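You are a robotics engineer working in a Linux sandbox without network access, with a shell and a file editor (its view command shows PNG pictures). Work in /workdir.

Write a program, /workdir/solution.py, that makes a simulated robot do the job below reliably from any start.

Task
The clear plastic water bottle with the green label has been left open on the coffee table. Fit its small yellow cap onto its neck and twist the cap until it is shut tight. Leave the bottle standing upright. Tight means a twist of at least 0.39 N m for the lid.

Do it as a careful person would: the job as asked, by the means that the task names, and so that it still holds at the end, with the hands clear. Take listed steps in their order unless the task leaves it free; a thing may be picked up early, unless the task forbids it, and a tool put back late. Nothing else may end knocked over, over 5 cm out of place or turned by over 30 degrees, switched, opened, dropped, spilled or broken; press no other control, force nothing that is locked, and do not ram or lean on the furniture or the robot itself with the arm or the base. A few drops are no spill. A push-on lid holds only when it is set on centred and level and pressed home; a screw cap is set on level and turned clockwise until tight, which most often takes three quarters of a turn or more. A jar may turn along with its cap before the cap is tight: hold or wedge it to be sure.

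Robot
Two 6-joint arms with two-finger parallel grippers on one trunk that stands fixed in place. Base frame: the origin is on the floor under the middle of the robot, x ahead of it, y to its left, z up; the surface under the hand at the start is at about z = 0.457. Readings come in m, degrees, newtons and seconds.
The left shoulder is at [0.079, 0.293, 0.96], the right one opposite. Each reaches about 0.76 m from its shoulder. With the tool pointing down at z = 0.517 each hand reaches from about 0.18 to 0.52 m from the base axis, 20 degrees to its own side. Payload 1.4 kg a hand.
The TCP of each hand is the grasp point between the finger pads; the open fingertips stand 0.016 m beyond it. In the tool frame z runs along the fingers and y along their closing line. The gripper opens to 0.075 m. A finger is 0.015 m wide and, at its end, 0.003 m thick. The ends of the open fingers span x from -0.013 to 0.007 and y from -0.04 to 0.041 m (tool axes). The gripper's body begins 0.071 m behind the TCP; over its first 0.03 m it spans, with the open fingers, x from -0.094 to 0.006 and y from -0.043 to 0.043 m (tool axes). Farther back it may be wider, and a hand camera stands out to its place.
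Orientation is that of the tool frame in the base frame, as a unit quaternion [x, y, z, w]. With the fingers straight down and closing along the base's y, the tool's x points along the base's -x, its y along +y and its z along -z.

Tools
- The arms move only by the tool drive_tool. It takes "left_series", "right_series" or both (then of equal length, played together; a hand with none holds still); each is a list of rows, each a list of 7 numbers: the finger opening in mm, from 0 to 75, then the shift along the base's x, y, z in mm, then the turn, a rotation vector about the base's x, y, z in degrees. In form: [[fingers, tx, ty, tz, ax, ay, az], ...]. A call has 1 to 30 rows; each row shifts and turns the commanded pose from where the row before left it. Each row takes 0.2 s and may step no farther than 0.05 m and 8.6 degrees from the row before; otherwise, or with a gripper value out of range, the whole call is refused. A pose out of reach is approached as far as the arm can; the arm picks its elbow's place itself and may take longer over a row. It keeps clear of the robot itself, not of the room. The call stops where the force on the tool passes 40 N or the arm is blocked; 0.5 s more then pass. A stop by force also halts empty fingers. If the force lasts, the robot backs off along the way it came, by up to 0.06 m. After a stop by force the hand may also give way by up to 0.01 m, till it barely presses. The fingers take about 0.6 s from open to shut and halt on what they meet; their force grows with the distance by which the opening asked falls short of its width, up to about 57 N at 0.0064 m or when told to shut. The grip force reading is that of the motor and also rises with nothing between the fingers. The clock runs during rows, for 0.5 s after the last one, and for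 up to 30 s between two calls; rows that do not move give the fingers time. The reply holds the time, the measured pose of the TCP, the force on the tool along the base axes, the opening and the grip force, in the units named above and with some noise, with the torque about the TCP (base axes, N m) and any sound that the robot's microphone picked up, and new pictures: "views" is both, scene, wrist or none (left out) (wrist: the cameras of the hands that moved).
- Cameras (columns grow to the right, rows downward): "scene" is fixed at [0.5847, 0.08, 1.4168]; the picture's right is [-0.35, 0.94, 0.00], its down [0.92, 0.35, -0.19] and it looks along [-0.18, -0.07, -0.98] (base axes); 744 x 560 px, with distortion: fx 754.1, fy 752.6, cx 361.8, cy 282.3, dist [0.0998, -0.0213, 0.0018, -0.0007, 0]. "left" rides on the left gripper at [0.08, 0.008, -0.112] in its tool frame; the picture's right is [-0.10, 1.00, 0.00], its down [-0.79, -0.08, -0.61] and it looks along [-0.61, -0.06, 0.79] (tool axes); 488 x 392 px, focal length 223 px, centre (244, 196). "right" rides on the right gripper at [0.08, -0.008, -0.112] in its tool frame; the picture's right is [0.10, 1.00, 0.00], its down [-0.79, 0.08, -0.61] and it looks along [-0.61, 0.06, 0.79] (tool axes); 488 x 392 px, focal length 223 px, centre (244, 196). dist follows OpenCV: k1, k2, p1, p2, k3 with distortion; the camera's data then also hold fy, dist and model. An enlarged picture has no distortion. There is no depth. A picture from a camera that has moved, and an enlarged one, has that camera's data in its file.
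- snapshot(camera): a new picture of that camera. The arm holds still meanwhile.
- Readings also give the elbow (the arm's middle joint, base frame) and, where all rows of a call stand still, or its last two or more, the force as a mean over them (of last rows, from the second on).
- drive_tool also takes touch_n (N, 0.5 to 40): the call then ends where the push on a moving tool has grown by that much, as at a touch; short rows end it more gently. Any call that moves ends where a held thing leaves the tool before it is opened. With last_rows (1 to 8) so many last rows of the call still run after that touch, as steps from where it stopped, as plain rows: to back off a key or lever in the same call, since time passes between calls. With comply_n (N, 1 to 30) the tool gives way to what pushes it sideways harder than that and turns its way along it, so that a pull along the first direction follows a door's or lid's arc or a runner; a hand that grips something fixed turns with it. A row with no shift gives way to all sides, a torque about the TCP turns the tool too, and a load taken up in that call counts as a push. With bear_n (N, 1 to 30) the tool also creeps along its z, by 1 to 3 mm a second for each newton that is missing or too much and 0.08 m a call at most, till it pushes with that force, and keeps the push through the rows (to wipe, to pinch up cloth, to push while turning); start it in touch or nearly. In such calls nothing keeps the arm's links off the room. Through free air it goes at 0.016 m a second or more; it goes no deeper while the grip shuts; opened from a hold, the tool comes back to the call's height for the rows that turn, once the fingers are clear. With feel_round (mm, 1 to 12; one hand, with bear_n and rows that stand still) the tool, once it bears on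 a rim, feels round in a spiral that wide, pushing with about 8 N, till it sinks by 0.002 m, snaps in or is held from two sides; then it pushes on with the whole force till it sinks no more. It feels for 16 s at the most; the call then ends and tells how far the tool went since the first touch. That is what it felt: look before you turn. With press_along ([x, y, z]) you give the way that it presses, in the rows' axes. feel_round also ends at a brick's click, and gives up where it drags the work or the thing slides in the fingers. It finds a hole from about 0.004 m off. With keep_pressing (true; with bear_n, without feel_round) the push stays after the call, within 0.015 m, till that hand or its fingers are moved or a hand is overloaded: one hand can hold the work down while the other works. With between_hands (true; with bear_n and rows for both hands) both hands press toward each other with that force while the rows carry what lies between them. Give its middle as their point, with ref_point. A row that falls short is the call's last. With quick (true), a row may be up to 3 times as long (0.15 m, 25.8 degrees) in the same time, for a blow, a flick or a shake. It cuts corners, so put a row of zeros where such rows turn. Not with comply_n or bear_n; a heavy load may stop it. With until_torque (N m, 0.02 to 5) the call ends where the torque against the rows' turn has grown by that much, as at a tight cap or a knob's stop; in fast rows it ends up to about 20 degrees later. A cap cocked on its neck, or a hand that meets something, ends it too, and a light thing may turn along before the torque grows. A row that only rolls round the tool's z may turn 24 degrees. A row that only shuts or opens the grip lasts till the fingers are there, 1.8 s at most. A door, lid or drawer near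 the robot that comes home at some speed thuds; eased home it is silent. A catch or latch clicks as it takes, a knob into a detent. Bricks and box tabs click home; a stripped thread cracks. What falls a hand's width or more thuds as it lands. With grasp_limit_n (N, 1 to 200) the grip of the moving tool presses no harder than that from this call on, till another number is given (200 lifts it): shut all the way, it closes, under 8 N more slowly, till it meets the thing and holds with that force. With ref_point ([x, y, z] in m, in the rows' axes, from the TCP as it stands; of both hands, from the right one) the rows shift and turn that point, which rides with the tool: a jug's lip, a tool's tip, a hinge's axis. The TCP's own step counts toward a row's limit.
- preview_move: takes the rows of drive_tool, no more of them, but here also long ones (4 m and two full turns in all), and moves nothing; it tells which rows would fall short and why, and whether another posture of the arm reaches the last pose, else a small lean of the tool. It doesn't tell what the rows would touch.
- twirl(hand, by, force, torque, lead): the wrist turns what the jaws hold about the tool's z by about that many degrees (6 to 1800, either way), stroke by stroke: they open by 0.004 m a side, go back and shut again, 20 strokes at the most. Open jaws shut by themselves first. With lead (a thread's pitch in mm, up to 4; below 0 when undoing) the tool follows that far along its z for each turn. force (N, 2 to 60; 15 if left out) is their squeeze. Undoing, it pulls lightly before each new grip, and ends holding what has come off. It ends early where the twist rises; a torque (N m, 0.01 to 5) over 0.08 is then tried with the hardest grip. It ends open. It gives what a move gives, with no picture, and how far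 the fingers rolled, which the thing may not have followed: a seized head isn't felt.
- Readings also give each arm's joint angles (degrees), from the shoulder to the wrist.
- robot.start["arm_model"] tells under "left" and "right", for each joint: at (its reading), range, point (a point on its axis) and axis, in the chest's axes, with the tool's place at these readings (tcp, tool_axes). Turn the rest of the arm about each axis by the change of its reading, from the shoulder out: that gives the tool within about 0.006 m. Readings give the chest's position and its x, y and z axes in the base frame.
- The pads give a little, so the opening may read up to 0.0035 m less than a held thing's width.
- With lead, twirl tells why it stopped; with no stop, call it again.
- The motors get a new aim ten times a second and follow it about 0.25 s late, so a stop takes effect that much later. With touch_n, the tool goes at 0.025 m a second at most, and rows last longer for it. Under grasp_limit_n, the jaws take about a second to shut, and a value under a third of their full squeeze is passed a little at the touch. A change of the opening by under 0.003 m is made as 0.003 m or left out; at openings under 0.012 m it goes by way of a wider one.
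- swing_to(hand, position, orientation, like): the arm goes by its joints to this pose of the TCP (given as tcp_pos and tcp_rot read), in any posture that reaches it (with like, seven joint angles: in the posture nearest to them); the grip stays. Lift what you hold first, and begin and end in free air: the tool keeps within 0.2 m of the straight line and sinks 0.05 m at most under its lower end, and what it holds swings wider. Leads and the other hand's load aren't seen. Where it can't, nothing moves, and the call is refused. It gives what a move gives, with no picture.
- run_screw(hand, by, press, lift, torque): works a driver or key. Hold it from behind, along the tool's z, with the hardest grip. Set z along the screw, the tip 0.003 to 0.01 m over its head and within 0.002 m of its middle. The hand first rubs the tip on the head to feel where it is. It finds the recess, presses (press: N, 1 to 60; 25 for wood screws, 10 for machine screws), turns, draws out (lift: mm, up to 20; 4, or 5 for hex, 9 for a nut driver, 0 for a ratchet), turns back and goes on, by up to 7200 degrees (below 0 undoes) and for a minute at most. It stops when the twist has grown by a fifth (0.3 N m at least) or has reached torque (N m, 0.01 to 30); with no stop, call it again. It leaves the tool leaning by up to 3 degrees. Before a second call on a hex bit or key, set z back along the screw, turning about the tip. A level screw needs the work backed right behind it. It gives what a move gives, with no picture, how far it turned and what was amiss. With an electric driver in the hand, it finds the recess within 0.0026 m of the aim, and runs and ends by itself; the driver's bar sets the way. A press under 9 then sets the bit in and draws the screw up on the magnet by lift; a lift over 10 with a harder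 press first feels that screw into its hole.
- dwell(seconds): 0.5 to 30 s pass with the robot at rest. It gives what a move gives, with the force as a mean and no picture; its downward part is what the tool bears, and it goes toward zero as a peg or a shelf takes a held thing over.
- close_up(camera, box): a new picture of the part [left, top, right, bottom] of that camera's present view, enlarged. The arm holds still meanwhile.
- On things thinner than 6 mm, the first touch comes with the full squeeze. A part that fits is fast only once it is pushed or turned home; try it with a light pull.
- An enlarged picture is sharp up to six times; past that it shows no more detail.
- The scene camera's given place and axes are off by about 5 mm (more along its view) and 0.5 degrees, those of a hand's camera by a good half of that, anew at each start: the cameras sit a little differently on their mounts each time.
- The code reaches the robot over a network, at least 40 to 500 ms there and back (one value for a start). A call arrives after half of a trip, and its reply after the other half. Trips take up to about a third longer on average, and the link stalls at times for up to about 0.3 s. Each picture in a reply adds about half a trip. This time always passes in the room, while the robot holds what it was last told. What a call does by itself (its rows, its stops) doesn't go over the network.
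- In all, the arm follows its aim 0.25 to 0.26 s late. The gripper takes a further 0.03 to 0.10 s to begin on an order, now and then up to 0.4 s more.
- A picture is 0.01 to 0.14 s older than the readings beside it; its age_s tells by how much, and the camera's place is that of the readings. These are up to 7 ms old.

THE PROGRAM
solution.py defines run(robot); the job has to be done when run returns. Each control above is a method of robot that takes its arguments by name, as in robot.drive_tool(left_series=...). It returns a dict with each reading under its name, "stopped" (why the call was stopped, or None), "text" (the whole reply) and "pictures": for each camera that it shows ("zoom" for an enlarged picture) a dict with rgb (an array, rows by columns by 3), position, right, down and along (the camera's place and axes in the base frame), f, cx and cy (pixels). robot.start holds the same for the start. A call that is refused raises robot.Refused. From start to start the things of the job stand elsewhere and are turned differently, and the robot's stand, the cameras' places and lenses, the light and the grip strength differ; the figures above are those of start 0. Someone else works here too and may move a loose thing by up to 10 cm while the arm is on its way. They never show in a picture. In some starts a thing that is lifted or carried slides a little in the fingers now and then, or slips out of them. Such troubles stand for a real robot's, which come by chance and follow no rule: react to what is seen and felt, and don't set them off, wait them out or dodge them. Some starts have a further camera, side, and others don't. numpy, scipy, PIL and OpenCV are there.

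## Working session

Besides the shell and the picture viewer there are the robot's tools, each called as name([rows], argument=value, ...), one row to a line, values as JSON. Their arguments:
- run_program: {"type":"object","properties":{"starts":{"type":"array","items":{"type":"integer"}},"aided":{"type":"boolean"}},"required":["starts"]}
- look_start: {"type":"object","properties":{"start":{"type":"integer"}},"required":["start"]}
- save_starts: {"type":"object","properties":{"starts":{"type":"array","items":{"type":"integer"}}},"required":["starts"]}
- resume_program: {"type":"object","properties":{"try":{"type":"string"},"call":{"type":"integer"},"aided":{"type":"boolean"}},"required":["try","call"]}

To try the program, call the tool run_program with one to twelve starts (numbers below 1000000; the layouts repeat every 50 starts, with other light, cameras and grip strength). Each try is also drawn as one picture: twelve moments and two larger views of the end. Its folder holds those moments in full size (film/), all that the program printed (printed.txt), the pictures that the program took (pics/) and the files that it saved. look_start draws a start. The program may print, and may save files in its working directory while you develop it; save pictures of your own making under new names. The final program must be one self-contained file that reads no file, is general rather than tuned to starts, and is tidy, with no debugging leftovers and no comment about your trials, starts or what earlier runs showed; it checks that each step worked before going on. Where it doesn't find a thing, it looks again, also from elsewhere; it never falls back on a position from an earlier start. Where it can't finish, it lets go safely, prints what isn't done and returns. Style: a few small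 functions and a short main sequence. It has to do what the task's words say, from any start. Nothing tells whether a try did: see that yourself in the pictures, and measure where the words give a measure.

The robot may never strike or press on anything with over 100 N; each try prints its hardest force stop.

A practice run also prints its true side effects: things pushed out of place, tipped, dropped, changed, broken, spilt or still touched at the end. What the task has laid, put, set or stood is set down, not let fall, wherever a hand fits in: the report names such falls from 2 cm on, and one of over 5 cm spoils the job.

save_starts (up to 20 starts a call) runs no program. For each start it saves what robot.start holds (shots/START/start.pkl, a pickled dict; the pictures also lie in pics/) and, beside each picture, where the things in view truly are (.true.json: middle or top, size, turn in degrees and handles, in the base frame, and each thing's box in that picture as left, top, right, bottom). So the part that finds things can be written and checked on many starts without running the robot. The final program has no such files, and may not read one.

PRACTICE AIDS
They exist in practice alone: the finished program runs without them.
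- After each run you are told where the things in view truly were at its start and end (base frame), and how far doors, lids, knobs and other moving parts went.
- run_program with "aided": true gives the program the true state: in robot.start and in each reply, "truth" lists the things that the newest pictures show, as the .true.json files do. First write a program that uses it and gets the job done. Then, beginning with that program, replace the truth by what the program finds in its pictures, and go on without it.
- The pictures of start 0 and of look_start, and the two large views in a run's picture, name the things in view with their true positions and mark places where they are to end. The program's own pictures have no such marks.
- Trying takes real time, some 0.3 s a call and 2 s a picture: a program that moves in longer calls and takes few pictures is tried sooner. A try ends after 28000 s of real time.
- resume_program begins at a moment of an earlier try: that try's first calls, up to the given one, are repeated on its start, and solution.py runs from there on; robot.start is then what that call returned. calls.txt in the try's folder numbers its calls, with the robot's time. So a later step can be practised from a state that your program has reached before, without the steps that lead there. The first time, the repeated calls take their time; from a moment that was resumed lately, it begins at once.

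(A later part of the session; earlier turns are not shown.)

View /workdir/m0.png

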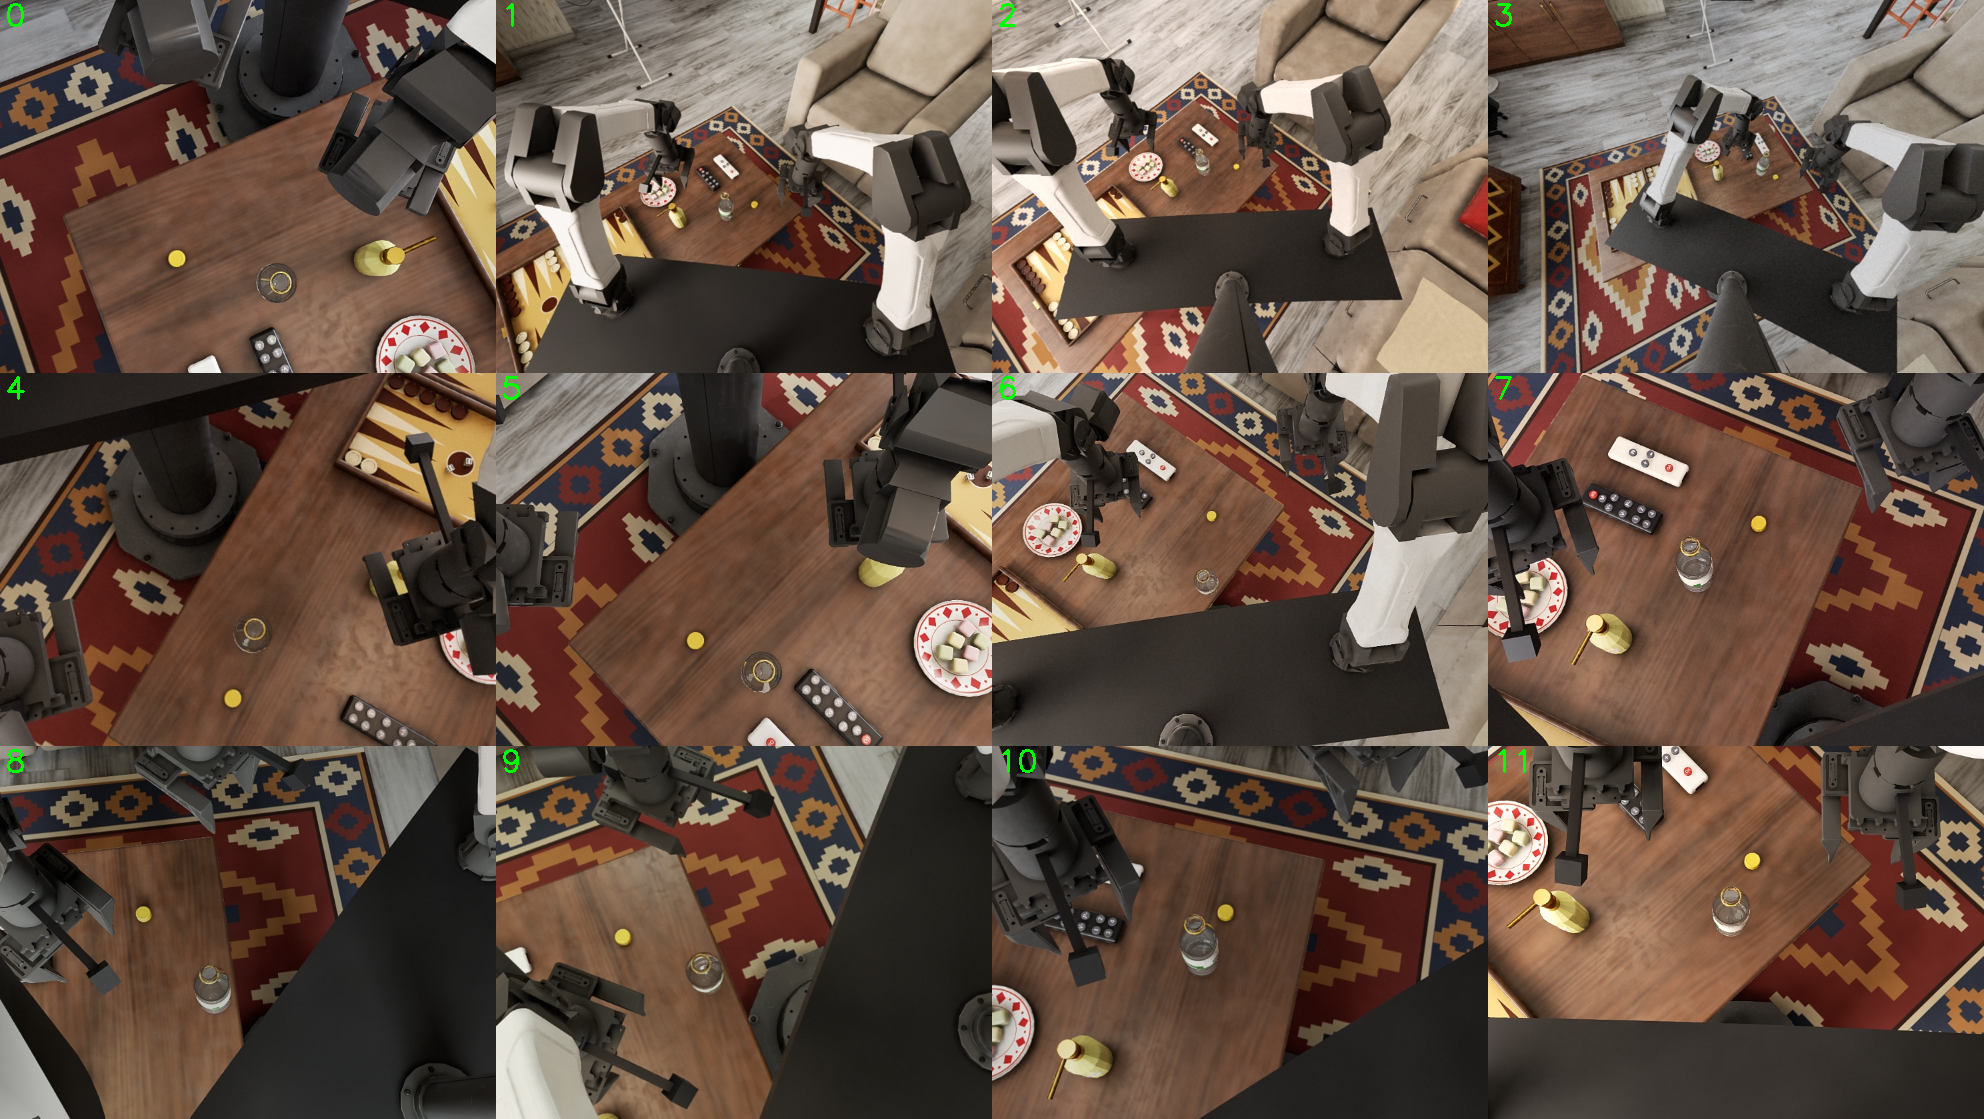

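View /workdir/m1.png

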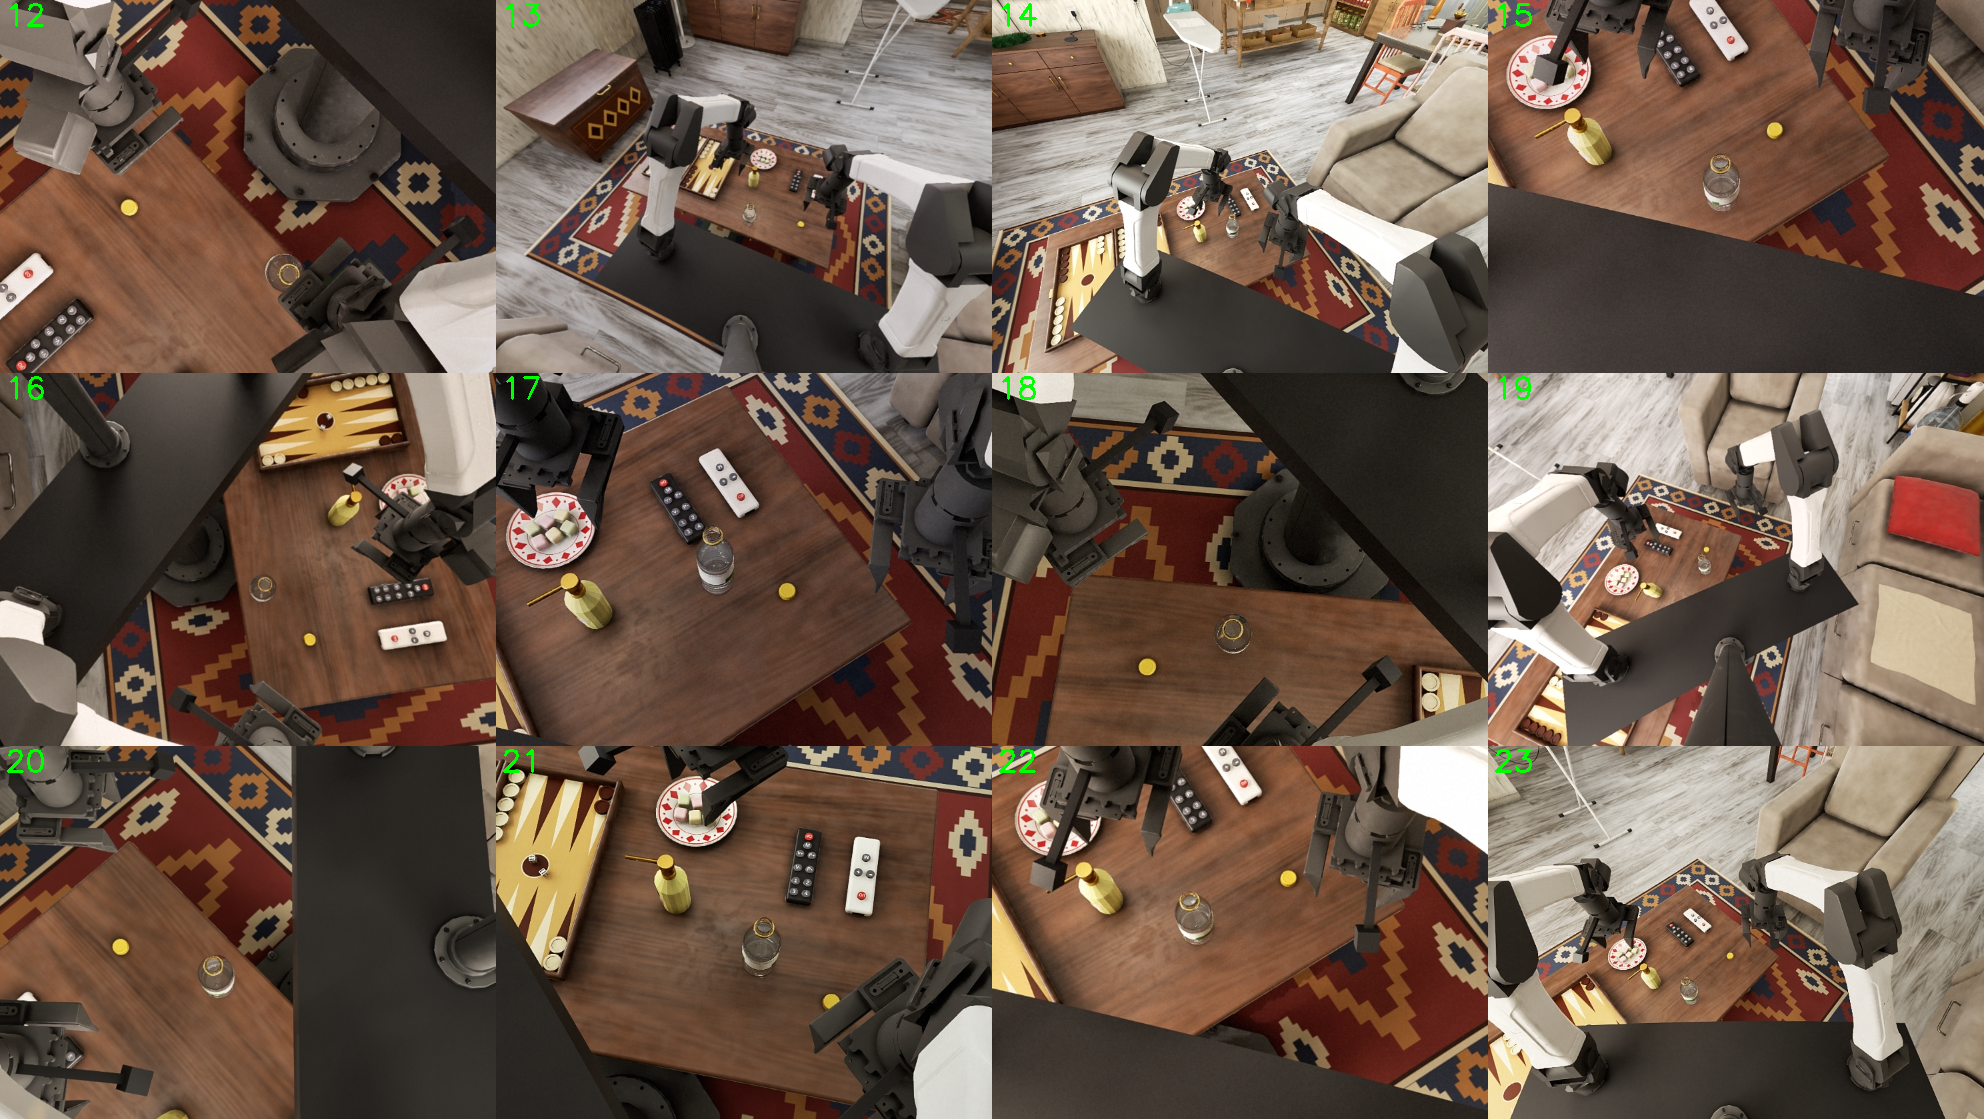

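```bash
cd /workdir; cat > kin.py <<'E'
import numpy as np, pickle
from scipy.spatial.transform import Rotation as Rot
from scipy.optimize import least_squares
class Arm:
    def __init__(s,start,side):
        m=start['arm_model'][side]; s.idx=[i for i in range(7) if np.linalg.norm(m['axis'][i])>0.5]
        s.q0=np.array(m['at'])[s.idx]; s.lim=np.array(m['range'])[s.idx]
        s.pt=np.array(m['point'])[s.idx]; s.ax=np.array(m['axis'])[s.idx]; s.ax/=np.linalg.norm(s.ax,axis=1)[:,None]
        s.tcp=np.array(m['tcp']); s.R0=Rot.from_matrix(np.array(m['tool_axes']).T).as_matrix(); s.c=np.array(start['chest position'])
    def fk(s,q,links=False):
        R=np.eye(3); t=np.zeros(3); pts=[]; axs=[]
        for a,p,d in zip(s.ax,s.pt,np.radians(q-s.q0)):
            pts.append(R@p+t+s.c); axs.append(R@a)
            K=np.array([[0,-a[2],a[1]],[a[2],0,-a[0]],[-a[1],a[0],0]])
            r=np.eye(3)+np.sin(d)*K+(1-np.cos(d))*K@K
            t=t+R@(p-r@p); R=R@r
        if links: return R@s.tcp+t+s.c,R@s.R0,np.array(pts),np.array(axs)
        return R@s.tcp+t+s.c,R@s.R0
    def ik(s,p,R,q=None,it=60):
        q=(s.q0 if q is None else q).copy()
        for i in range(it):
            P,Rr,pts,axs=s.fk(q,True)
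            e=np.r_[p-P,0.2*Rot.from_matrix(R@Rr.T).as_rotvec()]
            if np.linalg.norm(e)<1e-4: break
            J=np.vstack([np.cross(axs,P-pts).T,0.2*axs.T])
            dq=np.degrees(J.T@np.linalg.solve(J@J.T+1e-4*np.eye(6),e))
            dq*=min(1,25/np.abs(dq).max())
            q=np.clip(q+dq,s.lim[:,0],s.lim[:,1])
        return q,np.linalg.norm(e)
    def margin(s,q): return np.minimum(q-s.lim[:,0],s.lim[:,1]-q).min()
def side_R(az,pitch,up):
    a,p=np.radians([az,pitch])
    z=np.array([np.cos(a)*np.cos(p),np.sin(a)*np.cos(p),-np.sin(p)])
    x=np.array([np.cos(a)*np.sin(p),np.sin(a)*np.sin(p),np.cos(p)])*(1 if up else -1)
    return np.c_[x,np.cross(z,x),z]
def down_R(yaw):
    return Rot.from_euler('z',yaw,degrees=True).as_matrix()@np.diag([-1.,1,-1])
E
cat > t1.py <<'E'
from kin import *
d=pickle.load(open('shots/0/start.pkl','rb'))
L=Arm(d,'left'); Rr=Arm(d,'right')
B=[(.564,.136),(.593,.05),(.26,-.047),(.269,.069),(.32,.173),(.467,.215),(.46,-.071),(.372,-.064),(.42,.05)]
for up,pitch,z in [(0,5,.58),(0,15,.58),(1,15,.56),(1,30,.56)]:
  print('cam up' if up else 'cam down',pitch,z)
  for b in B:
    rad=np.degrees(np.arctan2(b[1]-.3,b[0]-.06)); out=[]
    for az in range(-165,61,15):
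        R=side_R(az,pitch,up); best=-1
        for q0 in ([0,60,80,0,90,0],[0,60,80,40,30,90],[0,60,80,40,150,-90],[0,60,80,40,30,-90],[0,60,80,40,150,90]):
            q0=np.array(q0,float); q0[0]=-rad
            q,e=L.ik(np.array([*b,z]),R,q0,30)
            if e<1e-3: best=max(best,L.margin(q))
        out.append('%3d'%best if best>=0 else '  .')
    print(b,'%4d'%rad,' '.join(out))
print(list(range(-165,61,15)))
print('right down')
for b,z in [(b,.69) for b in B]+[((.587,-.049),.465),((.516,.021),.465),((.552,-.014),.465),((.48,-.15),.465),((.6,.05),.465)]:
    out=[]
    for yaw in range(-90,181,15):
        q,e=Rr.ik(np.array([*b,z]),down_R(yaw),np.array([30,50,80,50,90,np.clip(30-yaw,-110,110.)]))
        out.append('%3d'%Rr.margin(q) if e<1e-3 else '  .')
    print(b,z,' '.join(out))
print(list(range(-90,181,15)))
E
python3 t1.py
```

```text
cam down 5 0.58
(0.564, 0.136)  -18   .   .   .   .   .   .  11  10   0   .   .   .   3  12   8   .
(0.593, 0.05)  -25   .   .   .   .   .   .   .   7  10   8   8   9   5   .   .   .
(0.26, -0.047)  -60   .   .   .   6   .   .   .   .   .   .   .   6   .   .   .   .
(0.269, 0.069)  -47   .   .   .   .   3   .   .   .   .   .   .   .   .   .   .   .
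(0.32, 0.173)  -26   .   .   .   .   .   .   .   .   .   .   .   .   .   3   .   .
(0.467, 0.215)  -11   .   .   .   .   .   .   4   .   .   .   .   .   .   .   9   .
(0.46, -0.071)  -42   .   .   .   .   7  10   7   0   .   .   4  11   8   .   .   .
(0.372, -0.064)  -49   .   .   .   3  14   .   .   .   .   .   .   7   5   .   .   .
(0.42, 0.05)  -34   .   .   .   .   3   9   .   .   .   .   .   .   0   4   .   .
cam down 15 0.58
(0.564, 0.136)  -18   .   .   .   .   .   .  20  22  14   6   5   9  18  22  16   .
(0.593, 0.05)  -25   .   .   .   .   .   .  13  17  18  19  19  18  16  10   .   .
(0.26, -0.047)  -60   .   .   3  15   8   .   .   .   .   .   8  15   3   .   .   .
(0.269, 0.069)  -47   .   .   .   .  13   .   .   .   .   .   .   8  13   .   .   .
(0.32, 0.173)  -26   .   .   .   .   .   9  15   .   .   .   .   .   .  13   .   .
(0.467, 0.215)  -11   .   .   .   .   .   .  14  17   .   .   .   .   .   5  17  13
(0.46, -0.071)  -42   .   .   .   .  17  21  21  12   8  10  18  21  19   .   .   .
(0.372, -0.064)  -49   .   .   .  13  20  15   1   .   .   .   9  26  14   .   .   .
(0.42, 0.05)  -34   .   .   .   .  13  19   7   .   .   .   .   1  23  13   .   .
cam up 15 0.56
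(0.564, 0.136)  -18   .   .   .   .   .   .   .   .   .   .   .   .   .   .   .   .
(0.593, 0.05)  -25   .   .   .   .   .   .   .   .   .   .   .   .   .   .   .   .
(0.26, -0.047)  -60   .   .   .   9   .   .   .   .   .   .   .   9   .   .   .   .
(0.269, 0.069)  -47   .   .   .   2  11   .   .   .   .   .   .   .  10   .   .   .
(0.32, 0.173)  -26   .   .   .   .   .   8   8   .   .   .   .   .   .  11   4   .
(0.467, 0.215)  -11   .   .   .   .   .   .   7   .   .   .   .   .   .   .   .   .
(0.46, -0.071)  -42   .   .   .   .   .   .   .   .   .   .   .   .   .   .   .   .
(0.372, -0.064)  -49   .   .   .   .   .   .   .   .   .   .   .   .   .   .   .   .
(0.42, 0.05)  -34   .   .   .   .   .   .   .   .   .   .   .   .   .   4   .   .
cam up 30 0.56
(0.564, 0.136)  -18   .   .   .   .   .   .   .   .   .   .   .   .   .   .   .   .
(0.593, 0.05)  -25   .   .   .   .   .   .   .   .   .   .   .   .   .   .   .   .
(0.26, -0.047)  -60   .   .  12  16   .   .   .   .   .   .   .  16  12   .   .   .
(0.269, 0.069)  -47   .   .  12  19  21   .   .   .   .   .   .   7  21  17   8   .
(0.32, 0.173)  -26   .   .   .  10  17  21  15   .   .   .   .   .   .  21  19  14
(0.467, 0.215)  -11   .   .   .   .   .   4  18   .   .   .   .   .   .   .   8  13
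(0.46, -0.071)  -42   .   .   .   .   .   .   .   .   .   .   .   .   .   .   .   .
(0.372, -0.064)  -49   .   .   .   .   0   .   .   .   .   .   .   .  10   .   .   .
(0.42, 0.05)  -34   .   .   .   .  11   3   .   .   .   .   .   .   .  15   .   .
[-165, -150, -135, -120, -105, -90, -75, -60, -45, -30, -15, 0, 15, 30, 45, 60]
right down
(0.564, 0.136) 0.69   .   .   .   .   .   .   .   .   .   .   .   .   .   .   .   .   .   .   .
(0.593, 0.05) 0.69   .   .   .   .   .   .   .   .   .   .   .   .   .   .   .   .   .   .   .
(0.26, -0.047) 0.69   .   .  13  29  43  58  61  63  65  65  65  64  63  61  56  42  27  12   .
(0.269, 0.069) 0.69   .   .   2  18  33  48  50  48  47  46  45  46  47  48  50  49  34  19   3
(0.32, 0.173) 0.69   .   .   0  16   .   .   .   .   .   .   .   .   .   .   .   .   .  18   3
(0.467, 0.215) 0.69   .   .   .   .   .   .   .   .   .   .   .   .   .   .   .   .   .   .   .
(0.46, -0.071) 0.69   3  18  33  44  41  39  37  36  35  36  37  39  41  44  33  18   2   .   .
(0.372, -0.064) 0.69   .  12  27  42  56  56  54  53  53  53  53  54  56  55  41  26  11   .   .
(0.42, 0.05) 0.69   .   3  18  33  31  26  18   .   .   .   .   .  19  26  31  32  17   1   .
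(0.587, -0.049) 0.465   .   .   .   .   .   .   .   .   .   .   .   .   .   .   .   .   .   .   .
(0.516, 0.021) 0.465   .   .   .   .   .   .   .   .   .   .   .   .   .   .   .   .   .   .   .
(0.552, -0.014) 0.465   .   .   .   .   .   .   .   .   .   .   .   .   .   .   .   .   .   .   .
(0.48, -0.15) 0.465  13  13   9   3   .   .   .   .   .   .   .   .   6  10  14   7   .   .   .
(0.6, 0.05) 0.465   .   .   .   .   .   .   .   .   .   .   .   .   .   .   .   .   .   .   .
[-90, -75, -60, -45, -30, -15, 0, 15, 30, 45, 60, 75, 90, 105, 120, 135, 150, 165, 180]
```

```bash
cd /workdir; cat > devlib.py <<'E'
import pickle, os
class Log:
    def __init__(s, robot):
        s.r=robot; s.start=robot.start; s.Refused=robot.Refused; s.n=0; s.last=dict(robot.start); s.items=[('start',{},robot.start)]
    def __getattr__(s,name):
        def call(**kw):
            out=getattr(s.r,name)(**kw); s.n+=1; s.items.append((name,kw,out))
            if 'left_tcp_pos' in out or 'right_tcp_pos' in out: s.last.update(out)
            return out
        return call
    def save(s): pickle.dump(s.items,open('log.pkl','wb'))
def pose(r,h): return np.array(r.last[h+'_tcp_pos']),Rot.from_quat(r.last[h+'_tcp_rot']).as_matrix()
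def rows_to(r,h,p,R,grip,step=0.04,turn=8):
    p0,R0=pose(r,h); d=np.array(p)-p0; w=Rot.from_matrix(R@R0.T).as_rotvec(degrees=True)
    n=int(max(1,np.ceil(np.linalg.norm(d)/step),np.ceil(np.linalg.norm(w)/turn)))
    return [[grip,*(d*1000/n),*(w/n)]]*n
def go(r,h,p,R,grip=75,**kw):
    out=r.drive_tool(**{h+'_series':[[float(v) for v in x] for x in rows_to(r,h,p,R,grip)]},**kw)
    P,Q=pose(r,h)
    print(r.n,h,'t',out['time'],'err mm',np.round((P-p)*1000,1),'deg',np.round(Rot.from_matrix(Q@R.T).as_rotvec(degrees=True),1),out['stopped'],out[h+'_ft_force'],out[h+'_moment'],out[h+'_joint angles'])
    return out
def box_of(pic,P,half):
    d=np.array(P)-pic['position']; z=d@pic['along']; u=pic['cx']+pic['f']*(d@pic['right'])/z; v=pic['cy']+pic['f']*(d@pic['down'])/z
    h,w=pic['rgb'].shape[:2]; hv=half*h/w
    u=np.clip(u,half,w-half); v=np.clip(v,hv,h-hv)
    return [int(u-half),int(v-hv),int(u+half),int(v+hv)]
def tilt_R(az,tilt):
    return Rot.from_euler('z',az,degrees=True).as_matrix()@Rot.from_euler('y',-tilt,degrees=True).as_matrix()@np.diag([-1.,1,-1])
E
cat > exp.py <<'E'
def run(robot):
    r=Log(robot); print(os.getcwd()); print(robot.start.get('truth'))
    B=np.array([.564,.136,.668]); C=np.array([.587,-.049,.465])
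    try:
        sc=robot.start['pictures']['scene']
        o=r.close_up(camera='scene',box=box_of(sc,B-[0,0,.05],62)); print(o['text']); print({k:v for k,v in o['pictures']['zoom'].items() if k!='rgb'},o['pictures']['zoom']['rgb'].shape); print(o.get('truth'))
        o=go(r,'right',[.45,-.1,.70],tilt_R(25,10),views='both'); print(o['text']); print(o.get('truth'))
        o=r.drive_tool(right_series=[[75,0,0,0,0,0,0]]*3); print(o['text'])
        o=go(r,'right',[.45,-.1,.70],tilt_R(25,10),views='wrist')
        o=go(r,'right',[.53,-.08,.56],tilt_R(25,35),views='wrist')
        o=r.close_up(camera='right',box=box_of(o['pictures']['right'],C,60))
        print(o['text']); print({k:v for k,v in o['pictures']['zoom'].items() if k!='rgb'},o['pictures']['zoom']['rgb'].shape)
        o=go(r,'right',[.40,-.15,.70],tilt_R(25,10),views='wrist')
        o=go(r,'left',[.50,.15,.75],tilt_R(-18,20),views='wrist')
        o=r.close_up(camera='left',box=box_of(o['pictures']['left'],B-[0,0,.08],100))
        o=go(r,'left',[.55,.14,.72],tilt_R(-18,25),views='both')
        pic=o['pictures']['left']
        o=r.close_up(camera='left',box=box_of(pic,B,50))
        o=go(r,'left',[.44,.17,.75],tilt_R(-18,30),views='wrist')
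        o=go(r,'right',[.47,.07,.60],tilt_R(40,75),views='both')
    finally: r.save()
E
cat kin.py devlib.py exp.py > solution.py
```

```text
(no output)
```

run_program(starts=[0], aided=true)

```text
start 0: the program ran to its end; ended at 17 s after 13 calls; force stops 0; side effects: none; picture: runs/003_start0/film.png
truly, at the start (base frame, m): water bottle middle [0.564, 0.136, 0.563], turned 72.0 degrees; cologne pump middle [0.451, 0.298, 0.621], slid to -0.0 (shut 0.0, open 0.014); lemon cologne bottle middle [0.46, 0.29, 0.526], turned -135.0 degrees; backgammon checker middle [0.224, 0.334, 0.469], turned -135.0 degrees; backgammon checker middle [0.199, 0.309, 0.469], turned -135.0 degrees
truly, at the end (base frame, m): water bottle middle [0.564, 0.136, 0.563], turned 72.0 degrees; cologne pump middle [0.451, 0.298, 0.621], slid to -0.0 (shut 0.0, open 0.014); lid middle [0.587, -0.049, 0.463], turned -135.0 degrees; television remote channel three key middle [0.659, 0.167, 0.477], slid to -0.0 (shut 0.0, open 0.003); lemon cologne bottle middle [0.46, 0.29, 0.526], turned -135.0 degrees; television remote channel four key middle [0.676, 0.15, 0.477], slid to -0.0 (shut 0.0, open 0.003); television remote channel one key middle [0.676, 0.184, 0.477], slid to -0.0 (shut 0.0, open 0.003); television remote channel two key middle [0.693, 0.167, 0.477], slid to -0.0 (shut 0.0, open 0.003); television remote softer key middle [0.697, 0.205, 0.477], slid to -0.0 (shut 0.0, open 0.003); television remote last channel key middle [0.714, 0.188, 0.477], slid to -0.0 (shut 0.0, open 0.003); television remote middle [0.714, 0.205, 0.466], turned -45.0 degrees; air conditioner remote power key middle [0.764, 0.085, 0.477], slid to -0.0 (shut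 0.0, open 0.003); television remote louder key middle [0.72, 0.228, 0.477], slid to -0.0 (shut 0.0, open 0.003); television remote next channel key middle [0.737, 0.211, 0.477], slid to -0.0 (shut 0.0, open 0.003); television remote mute key middle [0.743, 0.234, 0.477], slid to -0.0 (shut 0.0, open 0.003); air conditioner remote warmer key middle [0.791, 0.129, 0.477], slid to -0.0 (shut 0.0, open 0.003)
truly, parts that move: cologne pump slides from 0 (shut) to 14 (open) mm: -0 at the start, -0 to -0 on the way, -0 at the end; television remote channel four key slides from 0 (shut) to 3 (open) mm: -0 at the start, -0 to -0 on the way, -0 at the end; television remote channel three key slides from 0 (shut) to 3 (open) mm: -0 at the start, -0 to -0 on the way, -0 at the end; television remote channel two key slides from 0 (shut) to 3 (open) mm: -0 at the start, -0 to -0 on the way, -0 at the end; television remote channel one key slides from 0 (shut) to 3 (open) mm: -0 at the start, -0 to -0 on the way, -0 at the end; air conditioner remote power key slides from 0 (shut) to 3 (open) mm: -0 at the start, -0 to -0 on the way, -0 at the end; handset drawer slides from 0 (shut) to 208 (open) mm: 0 at the start, 0 to 0 on the way, 0 at the end; television remote last channel key slides from 0 (shut) to 3 (open) mm: -0 at the start, -0 to -0 on the way, -0 at the end
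ote channel one key', 'centre': [0.676, 0.184, 0.477], 'handles': [[0.676, 0.184, 0.48]], 'moves': 'slides', 'axis': [0.0, 0.0, -1.0], 'now': -0.0, 'shut_open': [0.0, 0.003]}, {'name': 'air conditioner remote power key', 'centre': [0.764, 0.085, 0.477], 'handles': [[0.764, 0.085, 0.48]], 'moves': 'slides', 'axis': [0.0, 0.0, -1.0], 'now': -0.0, 'shut_open': [0.0, 0.003]}]
time: 3.9
left_tcp_pos: [0.3505, 0.1853, 0.8181]
left_tcp_rot: [-0.001, 1.0, 0.003, 0.004]
left_ft_force: [0.1, 0.5, 0.7]
left_mean force: [-0.01, 0.01, -0.08]
left_moment: [0.0, 0.0, 0.01]
left_width: 0.0749
left_grip_force: 0.1
left_joint angles: [19.1, 27.1, 0.0, 109.4, 43.2, 90.5, 19.2]
left_elbow: [0.192, 0.254, 1.195]
right_tcp_pos: [0.4473, -0.0974, 0.7044]
right_tcp_rot: [-0.214, 0.973, 0.018, 0.086]
right_ft_force: [-2.9, -1.9, 1.9]
right_mean force: [-3.4, -1.61, 1.87]
right_moment: [-0.02, 0.02, -0.01]
right_width: 0.0749
right_grip_force: 0.1
right_joint angles: [27.6, 56.6, 0.0, 85.5, 27.8, 90.6, 2.8]
right_elbow: [0.273, -0.1889, 1.105]
right joints allow a turn about the tool's z of: [120.0, -120.0]
chest position: [-0.0, -0.0, 0.9601]
chest axes: [[1.0, 0.0, 0.0], [0.0, 1.0, 0.0], [0.0, 0.0, 1.0]]
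4 right t 4.8 err mm [-1.7 -0.4 -1.4] deg [-0.4  0.2 -0.2] None [-3.2, -2.4, 1.5] [0.0, 0.03, -0.02] [27.2, 57.7, 0.0, 84.9, 27.7, 90.6, 2.3]
5 right t 6.7 err mm [ 5.6 -0.6  3. ] deg [ 0.2 -0.3  0.3] None [-5.8, -1.5, 6.1] [-0.08, 0.09, -0.09] [24.7, 82.4, 0.0, 77.9, -15.7, 89.5, -0.6]
4.07 times; it has an f, cx and cy of its own
{'position': array([ 0.4221, -0.1433,  0.6077]), 'right': array([-0.499 ,  0.8648, -0.0561]), 'down': array([0.2262, 0.1924, 0.9549]), 'along': array([ 0.8366,  0.4639, -0.2916]), 'f': 906.9, 'cx': 215.5, 'cy': 525.4, 'age_s': 0.043} (392, 488, 3)
7 right t 9.0 err mm [-1.3 -0.4 -9.8] deg [ 0.4  0.7 -0.1] None [4.9, 3.3, -3.9] [0.06, 0.04, -0.02] [23.6, 48.9, 0.0, 106.9, 14.6, 89.2, -1.2]
8 left t 10.8 err mm [-2.2 -0.8  3. ] deg [-0.2  0.2 -0. ] None [-6.0, 1.5, 1.7] [0.05, 0.04, 0.11] [19.0, 47.7, 0.0, 90.8, 21.6, 90.2, 1.0]
10 left t 12.4 err mm [ 0.4 -0.5  0.5] deg [ 0.1 -0.2  0.2] None [-6.9, 1.4, 3.1] [0.02, 0.09, 0.05] [18.2, 58.5, 0.0, 79.3, 17.1, 90.3, 0.4]
12 left t 14.2 err mm [ 2.9  1.1 -7.3] deg [ 0.2  0.5 -0.3] None [4.5, 0.0, -2.0] [-0.01, 0.09, -0.05] [18.7, 35.3, 0.0, 121.6, -6.5, 90.3, 0.3]
13 right t 16.8 err mm [ 2.7 -0.9  6.9] deg [ 0.   0.  -0.5] None [-1.8, -2.0, 5.2] [0.03, 0.04, -0.02] [42.7, 90.2, 0.0, 92.3, -77.6, 93.1, 0.8]
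```

```bash
cd /workdir; ls runs/003_start0 runs/003_start0/pics; cut -c1-200 runs/003_start0/printed.txt | head -40; cat runs/003_start0/calls.txt | cut -c1-200
cat > mont.py <<'E'
import sys, cv2, numpy as np, os
out,cols,w=sys.argv[1],int(sys.argv[2]),int(sys.argv[3]); ims=[]
h=int(w*392/488)
for f in sys.argv[4:]:
    im=cv2.imread(f); s=min(w/im.shape[1],h/im.shape[0]); im=cv2.resize(im,None,fx=s,fy=s,interpolation=cv2.INTER_AREA)
    c=np.zeros((h,w,3),np.uint8); c[:im.shape[0],:im.shape[1]]=im[:h,:w]
    cv2.putText(c,f.split('/')[-3][-8:]+' '+os.path.basename(f)[:-4] if f.count('/')>1 else f,(4,14),0,.45,(0,255,0),1); ims.append(c)
while len(ims)%cols: ims.append(np.zeros_like(ims[0]))
cv2.imwrite(out,np.vstack([np.hstack(ims[i:i+cols]) for i in range(0,len(ims),cols)]))
E
python3 mont.py m.png 4 488 $(ls runs/003_start0/pics/*.png | grep -v 000_ | grep -v scene)
```

```text
runs/003_start0:
calls.txt
film
film.png
log.pkl
pics
printed.txt
solution.py

runs/003_start0/pics:
000_left.json
000_left.png
000_right.json
000_right.png
000_scene.json
000_scene.png
001_zoom.json
001_zoom.png
002_right.json
002_right.png
002_scene.json
002_scene.png
004_right.json
004_right.png
005_right.json
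005_right.png
006_zoom.json
006_zoom.png
007_right.json
007_right.png
009_left.json
009_left.png
010_zoom.json
010_zoom.png
011_left.json
011_left.png
011_scene.json
011_scene.png
012_zoom.json
012_zoom.png
013_left.json
013_left.png
014_right.json
014_right.png
014_scene.json
014_scene.png
/workdir/runs/003_start0
[{'name': 'water bottle', 'centre': [0.564, 0.136, 0.563], 'size': [0.064, 0.064, 0.213], 'yaw': 72.0, 'tilt': 0, 'foot_top_z': [0.457, 0.67]}, {'name': 'cologne pump', 'centre': [0.451, 0.298, 0.621]
6.02 times; it has an f, cx and cy of its own
{'position': array([0.5847, 0.08  , 1.4168]), 'right': array([-0.3525,  0.9358,  0.    ]), 'down': array([ 0.9181,  0.3459, -0.1934]), 'along': array([-0.1809, -0.0682, -0.9811]), 'f': 4542.7, 'cx': 2
[{'name': 'water bottle', 'centre': [0.564, 0.136, 0.563], 'size': [0.064, 0.064, 0.213], 'yaw': 72.0, 'tilt': 0, 'foot_top_z': [0.457, 0.67]}, {'name': 'cologne pump', 'centre': [0.451, 0.298, 0.621]
2 right t 2.4 err mm [-3.4  2.6  4.4] deg [-0.1 -0.  -0.2] None [-7.6, -3.4, 2.9] [0.04, 0.02, -0.07] [27.6, 56.6, 0.0, 85.6, 27.8, 90.6, 2.8]
time: 2.4
left_tcp_pos: [0.3505, 0.1854, 0.8181]
left_tcp_rot: [-0.001, 1.0, 0.003, 0.004]
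left_ft_force: [-0.2, 0.7, -0.4]
left_moment: [0.02, 0.0, 0.0]
left_width: 0.0749
left_grip_force: 0.0
left_joint angles: [19.1, 27.1, 0.0, 109.4, 43.2, 90.5, 19.2]
left_elbow: [0.192, 0.254, 1.195]
right_tcp_pos: [0.4466, -0.0974, 0.7044]
right_tcp_rot: [-0.214, 0.973, 0.018, 0.085]
right_ft_force: [-7.6, -3.4, 2.9]
right_moment: [0.04, 0.02, -0.07]
right_width: 0.0749
right_grip_force: 0.0
right_joint angles: [27.6, 56.6, 0.0, 85.6, 27.8, 90.6, 2.8]
right_elbow: [0.273, -0.1889, 1.105]
right joints allow a turn about the tool's z of: [120.0, -120.0]
chest position: [-0.0, -0.0, 0.9601]
chest axes: [[1.0, 0.0, 0.0], [0.0, 1.0, 0.0], [0.0, 0.0, 1.0]]
[{'name': 'water bottle', 'centre': [0.564, 0.136, 0.563], 'size': [0.064, 0.064, 0.213], 'yaw': 72.0, 'tilt': 0, 'foot_top_z': [0.457, 0.67]}, {'name': 'cologne pump', 'centre': [0.451, 0.298, 0.621]
time: 3.9
left_tcp_pos: [0.3505, 0.1853, 0.8181]
left_tcp_rot: [-0.001, 1.0, 0.003, 0.004]
left_ft_force: [0.1, 0.5, 0.7]
left_mean force: [-0.01, 0.01, -0.08]
left_moment: [0.0, 0.0, 0.01]
left_width: 0.0749
left_grip_force: 0.1
left_joint angles: [19.1, 27.1, 0.0, 109.4, 43.2, 90.5, 19.2]
left_elbow: [0.192, 0.254, 1.195]
right_tcp_pos: [0.4473, -0.0974, 0.7044]
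right_tcp_rot: [-0.214, 0.973, 0.018, 0.086]
right_ft_force: [-2.9, -1.9, 1.9]
1 0.2 s close_up
2 2.4 s drive_tool
3 3.9 s drive_tool
4 4.8 s drive_tool
5 6.7 s drive_tool
6 7.0 s close_up
7 9.0 s drive_tool
8 10.8 s drive_tool
9 11.1 s close_up
10 12.4 s drive_tool
11 12.8 s close_up
12 14.2 s drive_tool
13 16.8 s drive_tool
```

View /workdir/m.png

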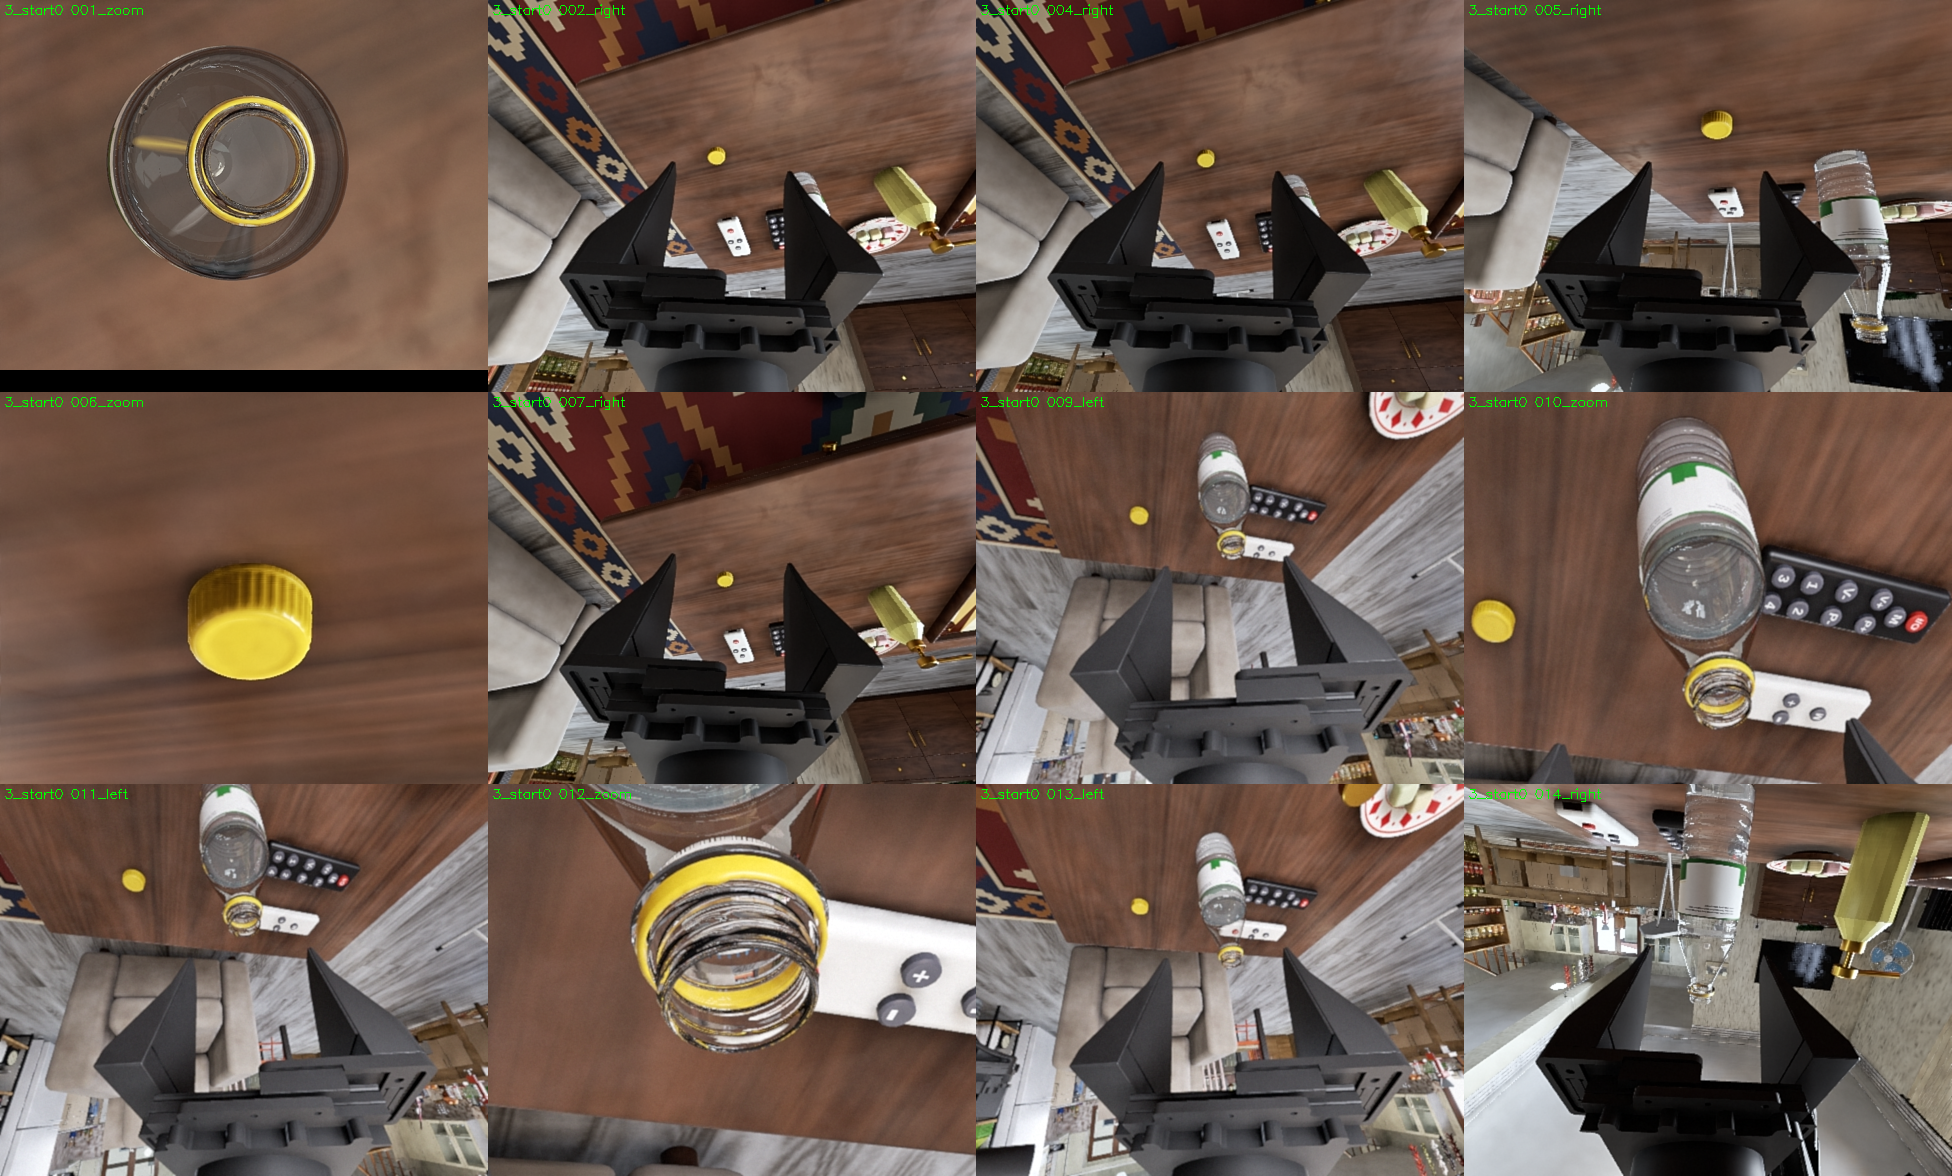

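```bash
cd /workdir; cat > align.py <<'E'
import numpy as np, cv2, pickle, sys
from scipy.spatial.transform import Rotation as Rot
from scipy.optimize import least_squares
from scipy.ndimage import map_coordinates
TZ=0.457
def camR(p): return np.array([p['right'],p['down'],p['along']]).T
def proj(p,P,pos=None,R=None):
    pos=p['position'] if pos is None else pos; R=camR(p) if R is None else R
    c=(P-pos)@R; z=np.maximum(c[...,2],1e-3); x=c[...,0]/z; y=c[...,1]/z
    if 'dist' in p:
        k1,k2,p1,p2,k3=p['dist']; r2=np.minimum(x*x+y*y,4); s=1+k1*r2+k2*r2**2
        x,y=x*s+2*p1*x*y+p2*(r2+2*x*x),y*s+p1*(r2+2*y*y)+2*p2*x*y
    return np.stack([p['cx']+p['f']*x-.5,p['cy']+p.get('fy',p['f'])*y-.5],-1)
def ortho(p,G,pos=None,R=None):
    uv=proj(p,G,pos,R).astype(np.float32)
    return cv2.remap(p['rgb'].astype(np.float32),uv[...,0],uv[...,1],cv2.INTER_LINEAR)
def wood(o):
    r,g,b=np.moveaxis(o,-1,0)+1
    return ((r/g>1.2)&(r/g<1.8)&(g/b>1.08)&(g/b<1.7)&(r>30)).astype(np.float32)
def feat(o,m,s):
    g=np.log(o.sum(-1)+10); B=lambda a,s:cv2.GaussianBlur(a,(0,0),s)
    return B(g*m,s)/(B(m,s)+1e-3)-B(g*m,4*s)/(B(m,4*s)+1e-3)
def align(sc,p,res=0.002,show=None):
    xs=np.arange(.15,.85,res); ys=np.arange(-.3,.4,res)
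    G=np.stack([*np.meshgrid(xs,ys,indexing='ij'),np.full((len(xs),len(ys)),TZ)],-1)
    A=ortho(sc,G); mA=cv2.erode(cv2.morphologyEx(wood(A),cv2.MORPH_OPEN,np.ones((15,15))),np.ones((7,7)))
    pos=p['position'].copy(); R=camR(p); x=np.zeros(6)
    for s in [6,6,6,6,4,4,4,4,3,3,3,2,2,2,1.3,1.3,1.3,1.3,1.3]:
        pos=p['position']+x[:3]; R=Rot.from_rotvec(x[3:]).as_matrix()@camR(p)
        Bm=ortho(p,G,pos,R); m=mA*cv2.erode(cv2.morphologyEx(wood(Bm),cv2.MORPH_OPEN,np.ones((15,15))),np.ones((7,7)))
        d=G-pos; m=m*(np.linalg.norm(d,axis=-1)<3*abs(d[...,2]))
        fa,fb=feat(A,m,s),feat(Bm,m,s); ok=cv2.erode(m,np.ones((5,5)))>0
        k=fa[ok].std()/fb[ok].std(); fb*=k
        gx,gy=np.gradient((fa+fb)/2,res); g=np.stack([gx[ok],gy[ok],0*gx[ok]],-1); d=d[ok]
        g[:,2]=-(g[:,0]*d[:,0]+g[:,1]*d[:,1])/d[:,2]
        J=-np.c_[g,np.cross(d,g)]; e=(fb-fa)[ok]; sg=1.5*np.median(abs(e)); w=1/(1+(e/sg/1.5)**2)/sg**2/(12*s*s)
        P=np.diag([1/.02**2]*3+[1/.1**2]*3); H=(J.T*w)@J+P
        x-=np.linalg.solve(H,(J.T*w)@e+P@x)
    if show: cv2.imwrite(show,np.hstack([A,Bm,np.dstack([fa*ok*1500+128,fb*ok*1500+128,fb*ok*1500+128])])[...,::-1].clip(0,255))
    return x,np.corrcoef(fa[ok],fb[ok])[0,1],np.sqrt(np.diag(np.linalg.inv(H)))
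if __name__=='__main__':
    L=pickle.load(open(sys.argv[1]+'/log.pkl','rb')); sc=L[0][2]['pictures']['scene']
    for i,(n,kw,o) in enumerate(L):
        for h in('left','right'):
            p=o.get('pictures',{}).get(h)
            if p is None: continue
            try: x,c,sd=align(sc,p,show=f'/tmp/al_{i}_{h}.png')
            except Exception as e: print(i,h,'fail'); continue
            tcp=np.array(o[h+'_tcp_pos']); dt=x[:3]+np.cross(x[3:],tcp-p['position'])
            Rt=Rot.from_quat(o[h+'_tcp_rot']).as_matrix()
            print(i,h,'cam',np.round(x[:3]*1000,1),'tcp',np.round(dt*1000,1),'rot',np.round(np.degrees(x[3:]),1),'tool',np.round(np.degrees(x[3:])@Rt,1),'c %.2f'%c,'sd',np.round(sd[:3].max()*1000,1),np.round(np.degrees(sd[3:]).max(),2),np.round(o[h+'_joint angles']).astype(int))
E
time python3 align.py runs/003_start0
```

```text
0 left cam [-3.4  1.1 -4.6] tcp [-3.9 -2.9 -4.7] rot [ 1.8 -0.1 -5.2] tool [-1.7 -0.1  5.3] c 0.80 sd 0.9 0.11 [ 19  27   0 109  43  90  19]
0 right cam [-3.5 -8.6  1.1] tcp [-7.9 -8.2 -2. ] rot [ 0.5  2.3 -0.4] tool [-0.5  2.3  0.4] c 0.76 sd 0.9 0.09 [37 28  0 86 66 90 37]
2 right cam [ -5.6 -10.2   1.3] tcp [-9.9 -8.4 -1.6] rot [1.  2.5 0.1] tool [-2.   1.9  0.3] c 0.84 sd 0.4 0.05 [28 57  0 86 28 91  3]
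4 right cam [-5.7 -9.5  1.8] tcp [-10.   -7.7  -1.1] rot [1.  2.5 0.1] tool [-1.9  1.9  0.2] c 0.85 sd 0.4 0.05 [27 58  0 85 28 91  2]
5 right cam [ -8.8 -11.6  -0.8] tcp [-11.5  -9.8  -5.1] rot [0.2 2.3 0.8] tool [-1.4  2.   0.1] c 0.89 sd 0.4 0.08 [ 25  82   0  78 -16  90  -1]
7 right cam [-5.7 -7.6  1.2] tcp [-9.7 -5.1 -1. ] rot [1.4 2.3 0.1] tool [-2.2  1.5  0.2] c 0.90 sd 0.4 0.04 [ 24  49   0 107  15  89  -1]
8 left cam [-3.5 -2.8 -2.1] tcp [-6.5 -6.5 -4.1] rot [ 3.5 -0.3 -4.6] tool [-1.7  0.8  5.5] c 0.83 sd 0.9 0.12 [19 48  0 91 22 90  1]
10 left cam [-4.2 -2.4 -2.6] tcp [-7.2 -6.7 -4.8] rot [ 3.7 -0.3 -4.4] tool [-1.4  0.8  5.6] c 0.92 sd 1.0 0.13 [18 58  0 79 17 90  0]
12 left cam [-2.  -0.4 -1.5] tcp [-4.8 -4.3 -4.1] rot [ 4.1 -0.3 -4. ] tool [-1.5  1.   5.4] c 0.83 sd 0.7 0.1 [ 19  35   0 122  -6  90   0]
13 right cam [0. 0. 0.] tcp [0. 0. 0.] rot [0. 0. 0.] tool [0. 0. 0.] c nan sd 20.0 5.73 [ 43  90   0  92 -78  93   1][ WARN:0@1.467] global loadsave.cpp:1063 imwrite_ Unsupported depth image for selected encoder is fallbacked to CV_8U.
numpy/_core/_methods.py:222: RuntimeWarning: Degrees of freedom <= 0 for slice
  ret = _var(a, axis=axis, dtype=dtype, out=out, ddof=ddof,
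numpy/_core/_methods.py:180: RuntimeWarning: invalid value encountered in divide
  arrmean = um.true_divide(arrmean, div, out=arrmean,
numpy/_core/_methods.py:214: RuntimeWarning: invalid value encountered in divide
  ret = ret.dtype.type(ret / rcount)
numpy/_core/fromnumeric.py:3860: RuntimeWarning: Mean of empty slice.
  return _methods._mean(a, axis=axis, dtype=dtype,
numpy/_core/_methods.py:144: RuntimeWarning: invalid value encountered in divide
  ret = ret.dtype.type(ret / rcount)
numpy/lib/_function_base_impl.py:571: RuntimeWarning: Mean of empty slice.
  avg = a.mean(axis, **keepdims_kw)
numpy/_core/_methods.py:136: RuntimeWarning: invalid value encountered in divide
  ret = um.true_divide(
numpy/lib/_function_base_impl.py:3057: RuntimeWarning: Degrees of freedom <= 0 for slice
  c = cov(x, y, rowvar, dtype=dtype)
numpy/lib/_function_base_impl.py:2914: RuntimeWarning: divide by zero encountered in divide
  c *= np.true_divide(1, fact)
numpy/lib/_function_base_impl.py:2914: RuntimeWarning: invalid value encountered in multiply
  c *= np.true_divide(1, fact)

real	0m9.232s
user	0m9.054s
sys	0m0.463s
```

```bash
cd /workdir; python3 -c "
import cv2,numpy as np
cv2.imwrite('m.png',np.vstack([cv2.imread('/tmp/al_%s.png'%k) for k in ['2_right','5_right','10_left']]))"
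```

```text
(no output)
```

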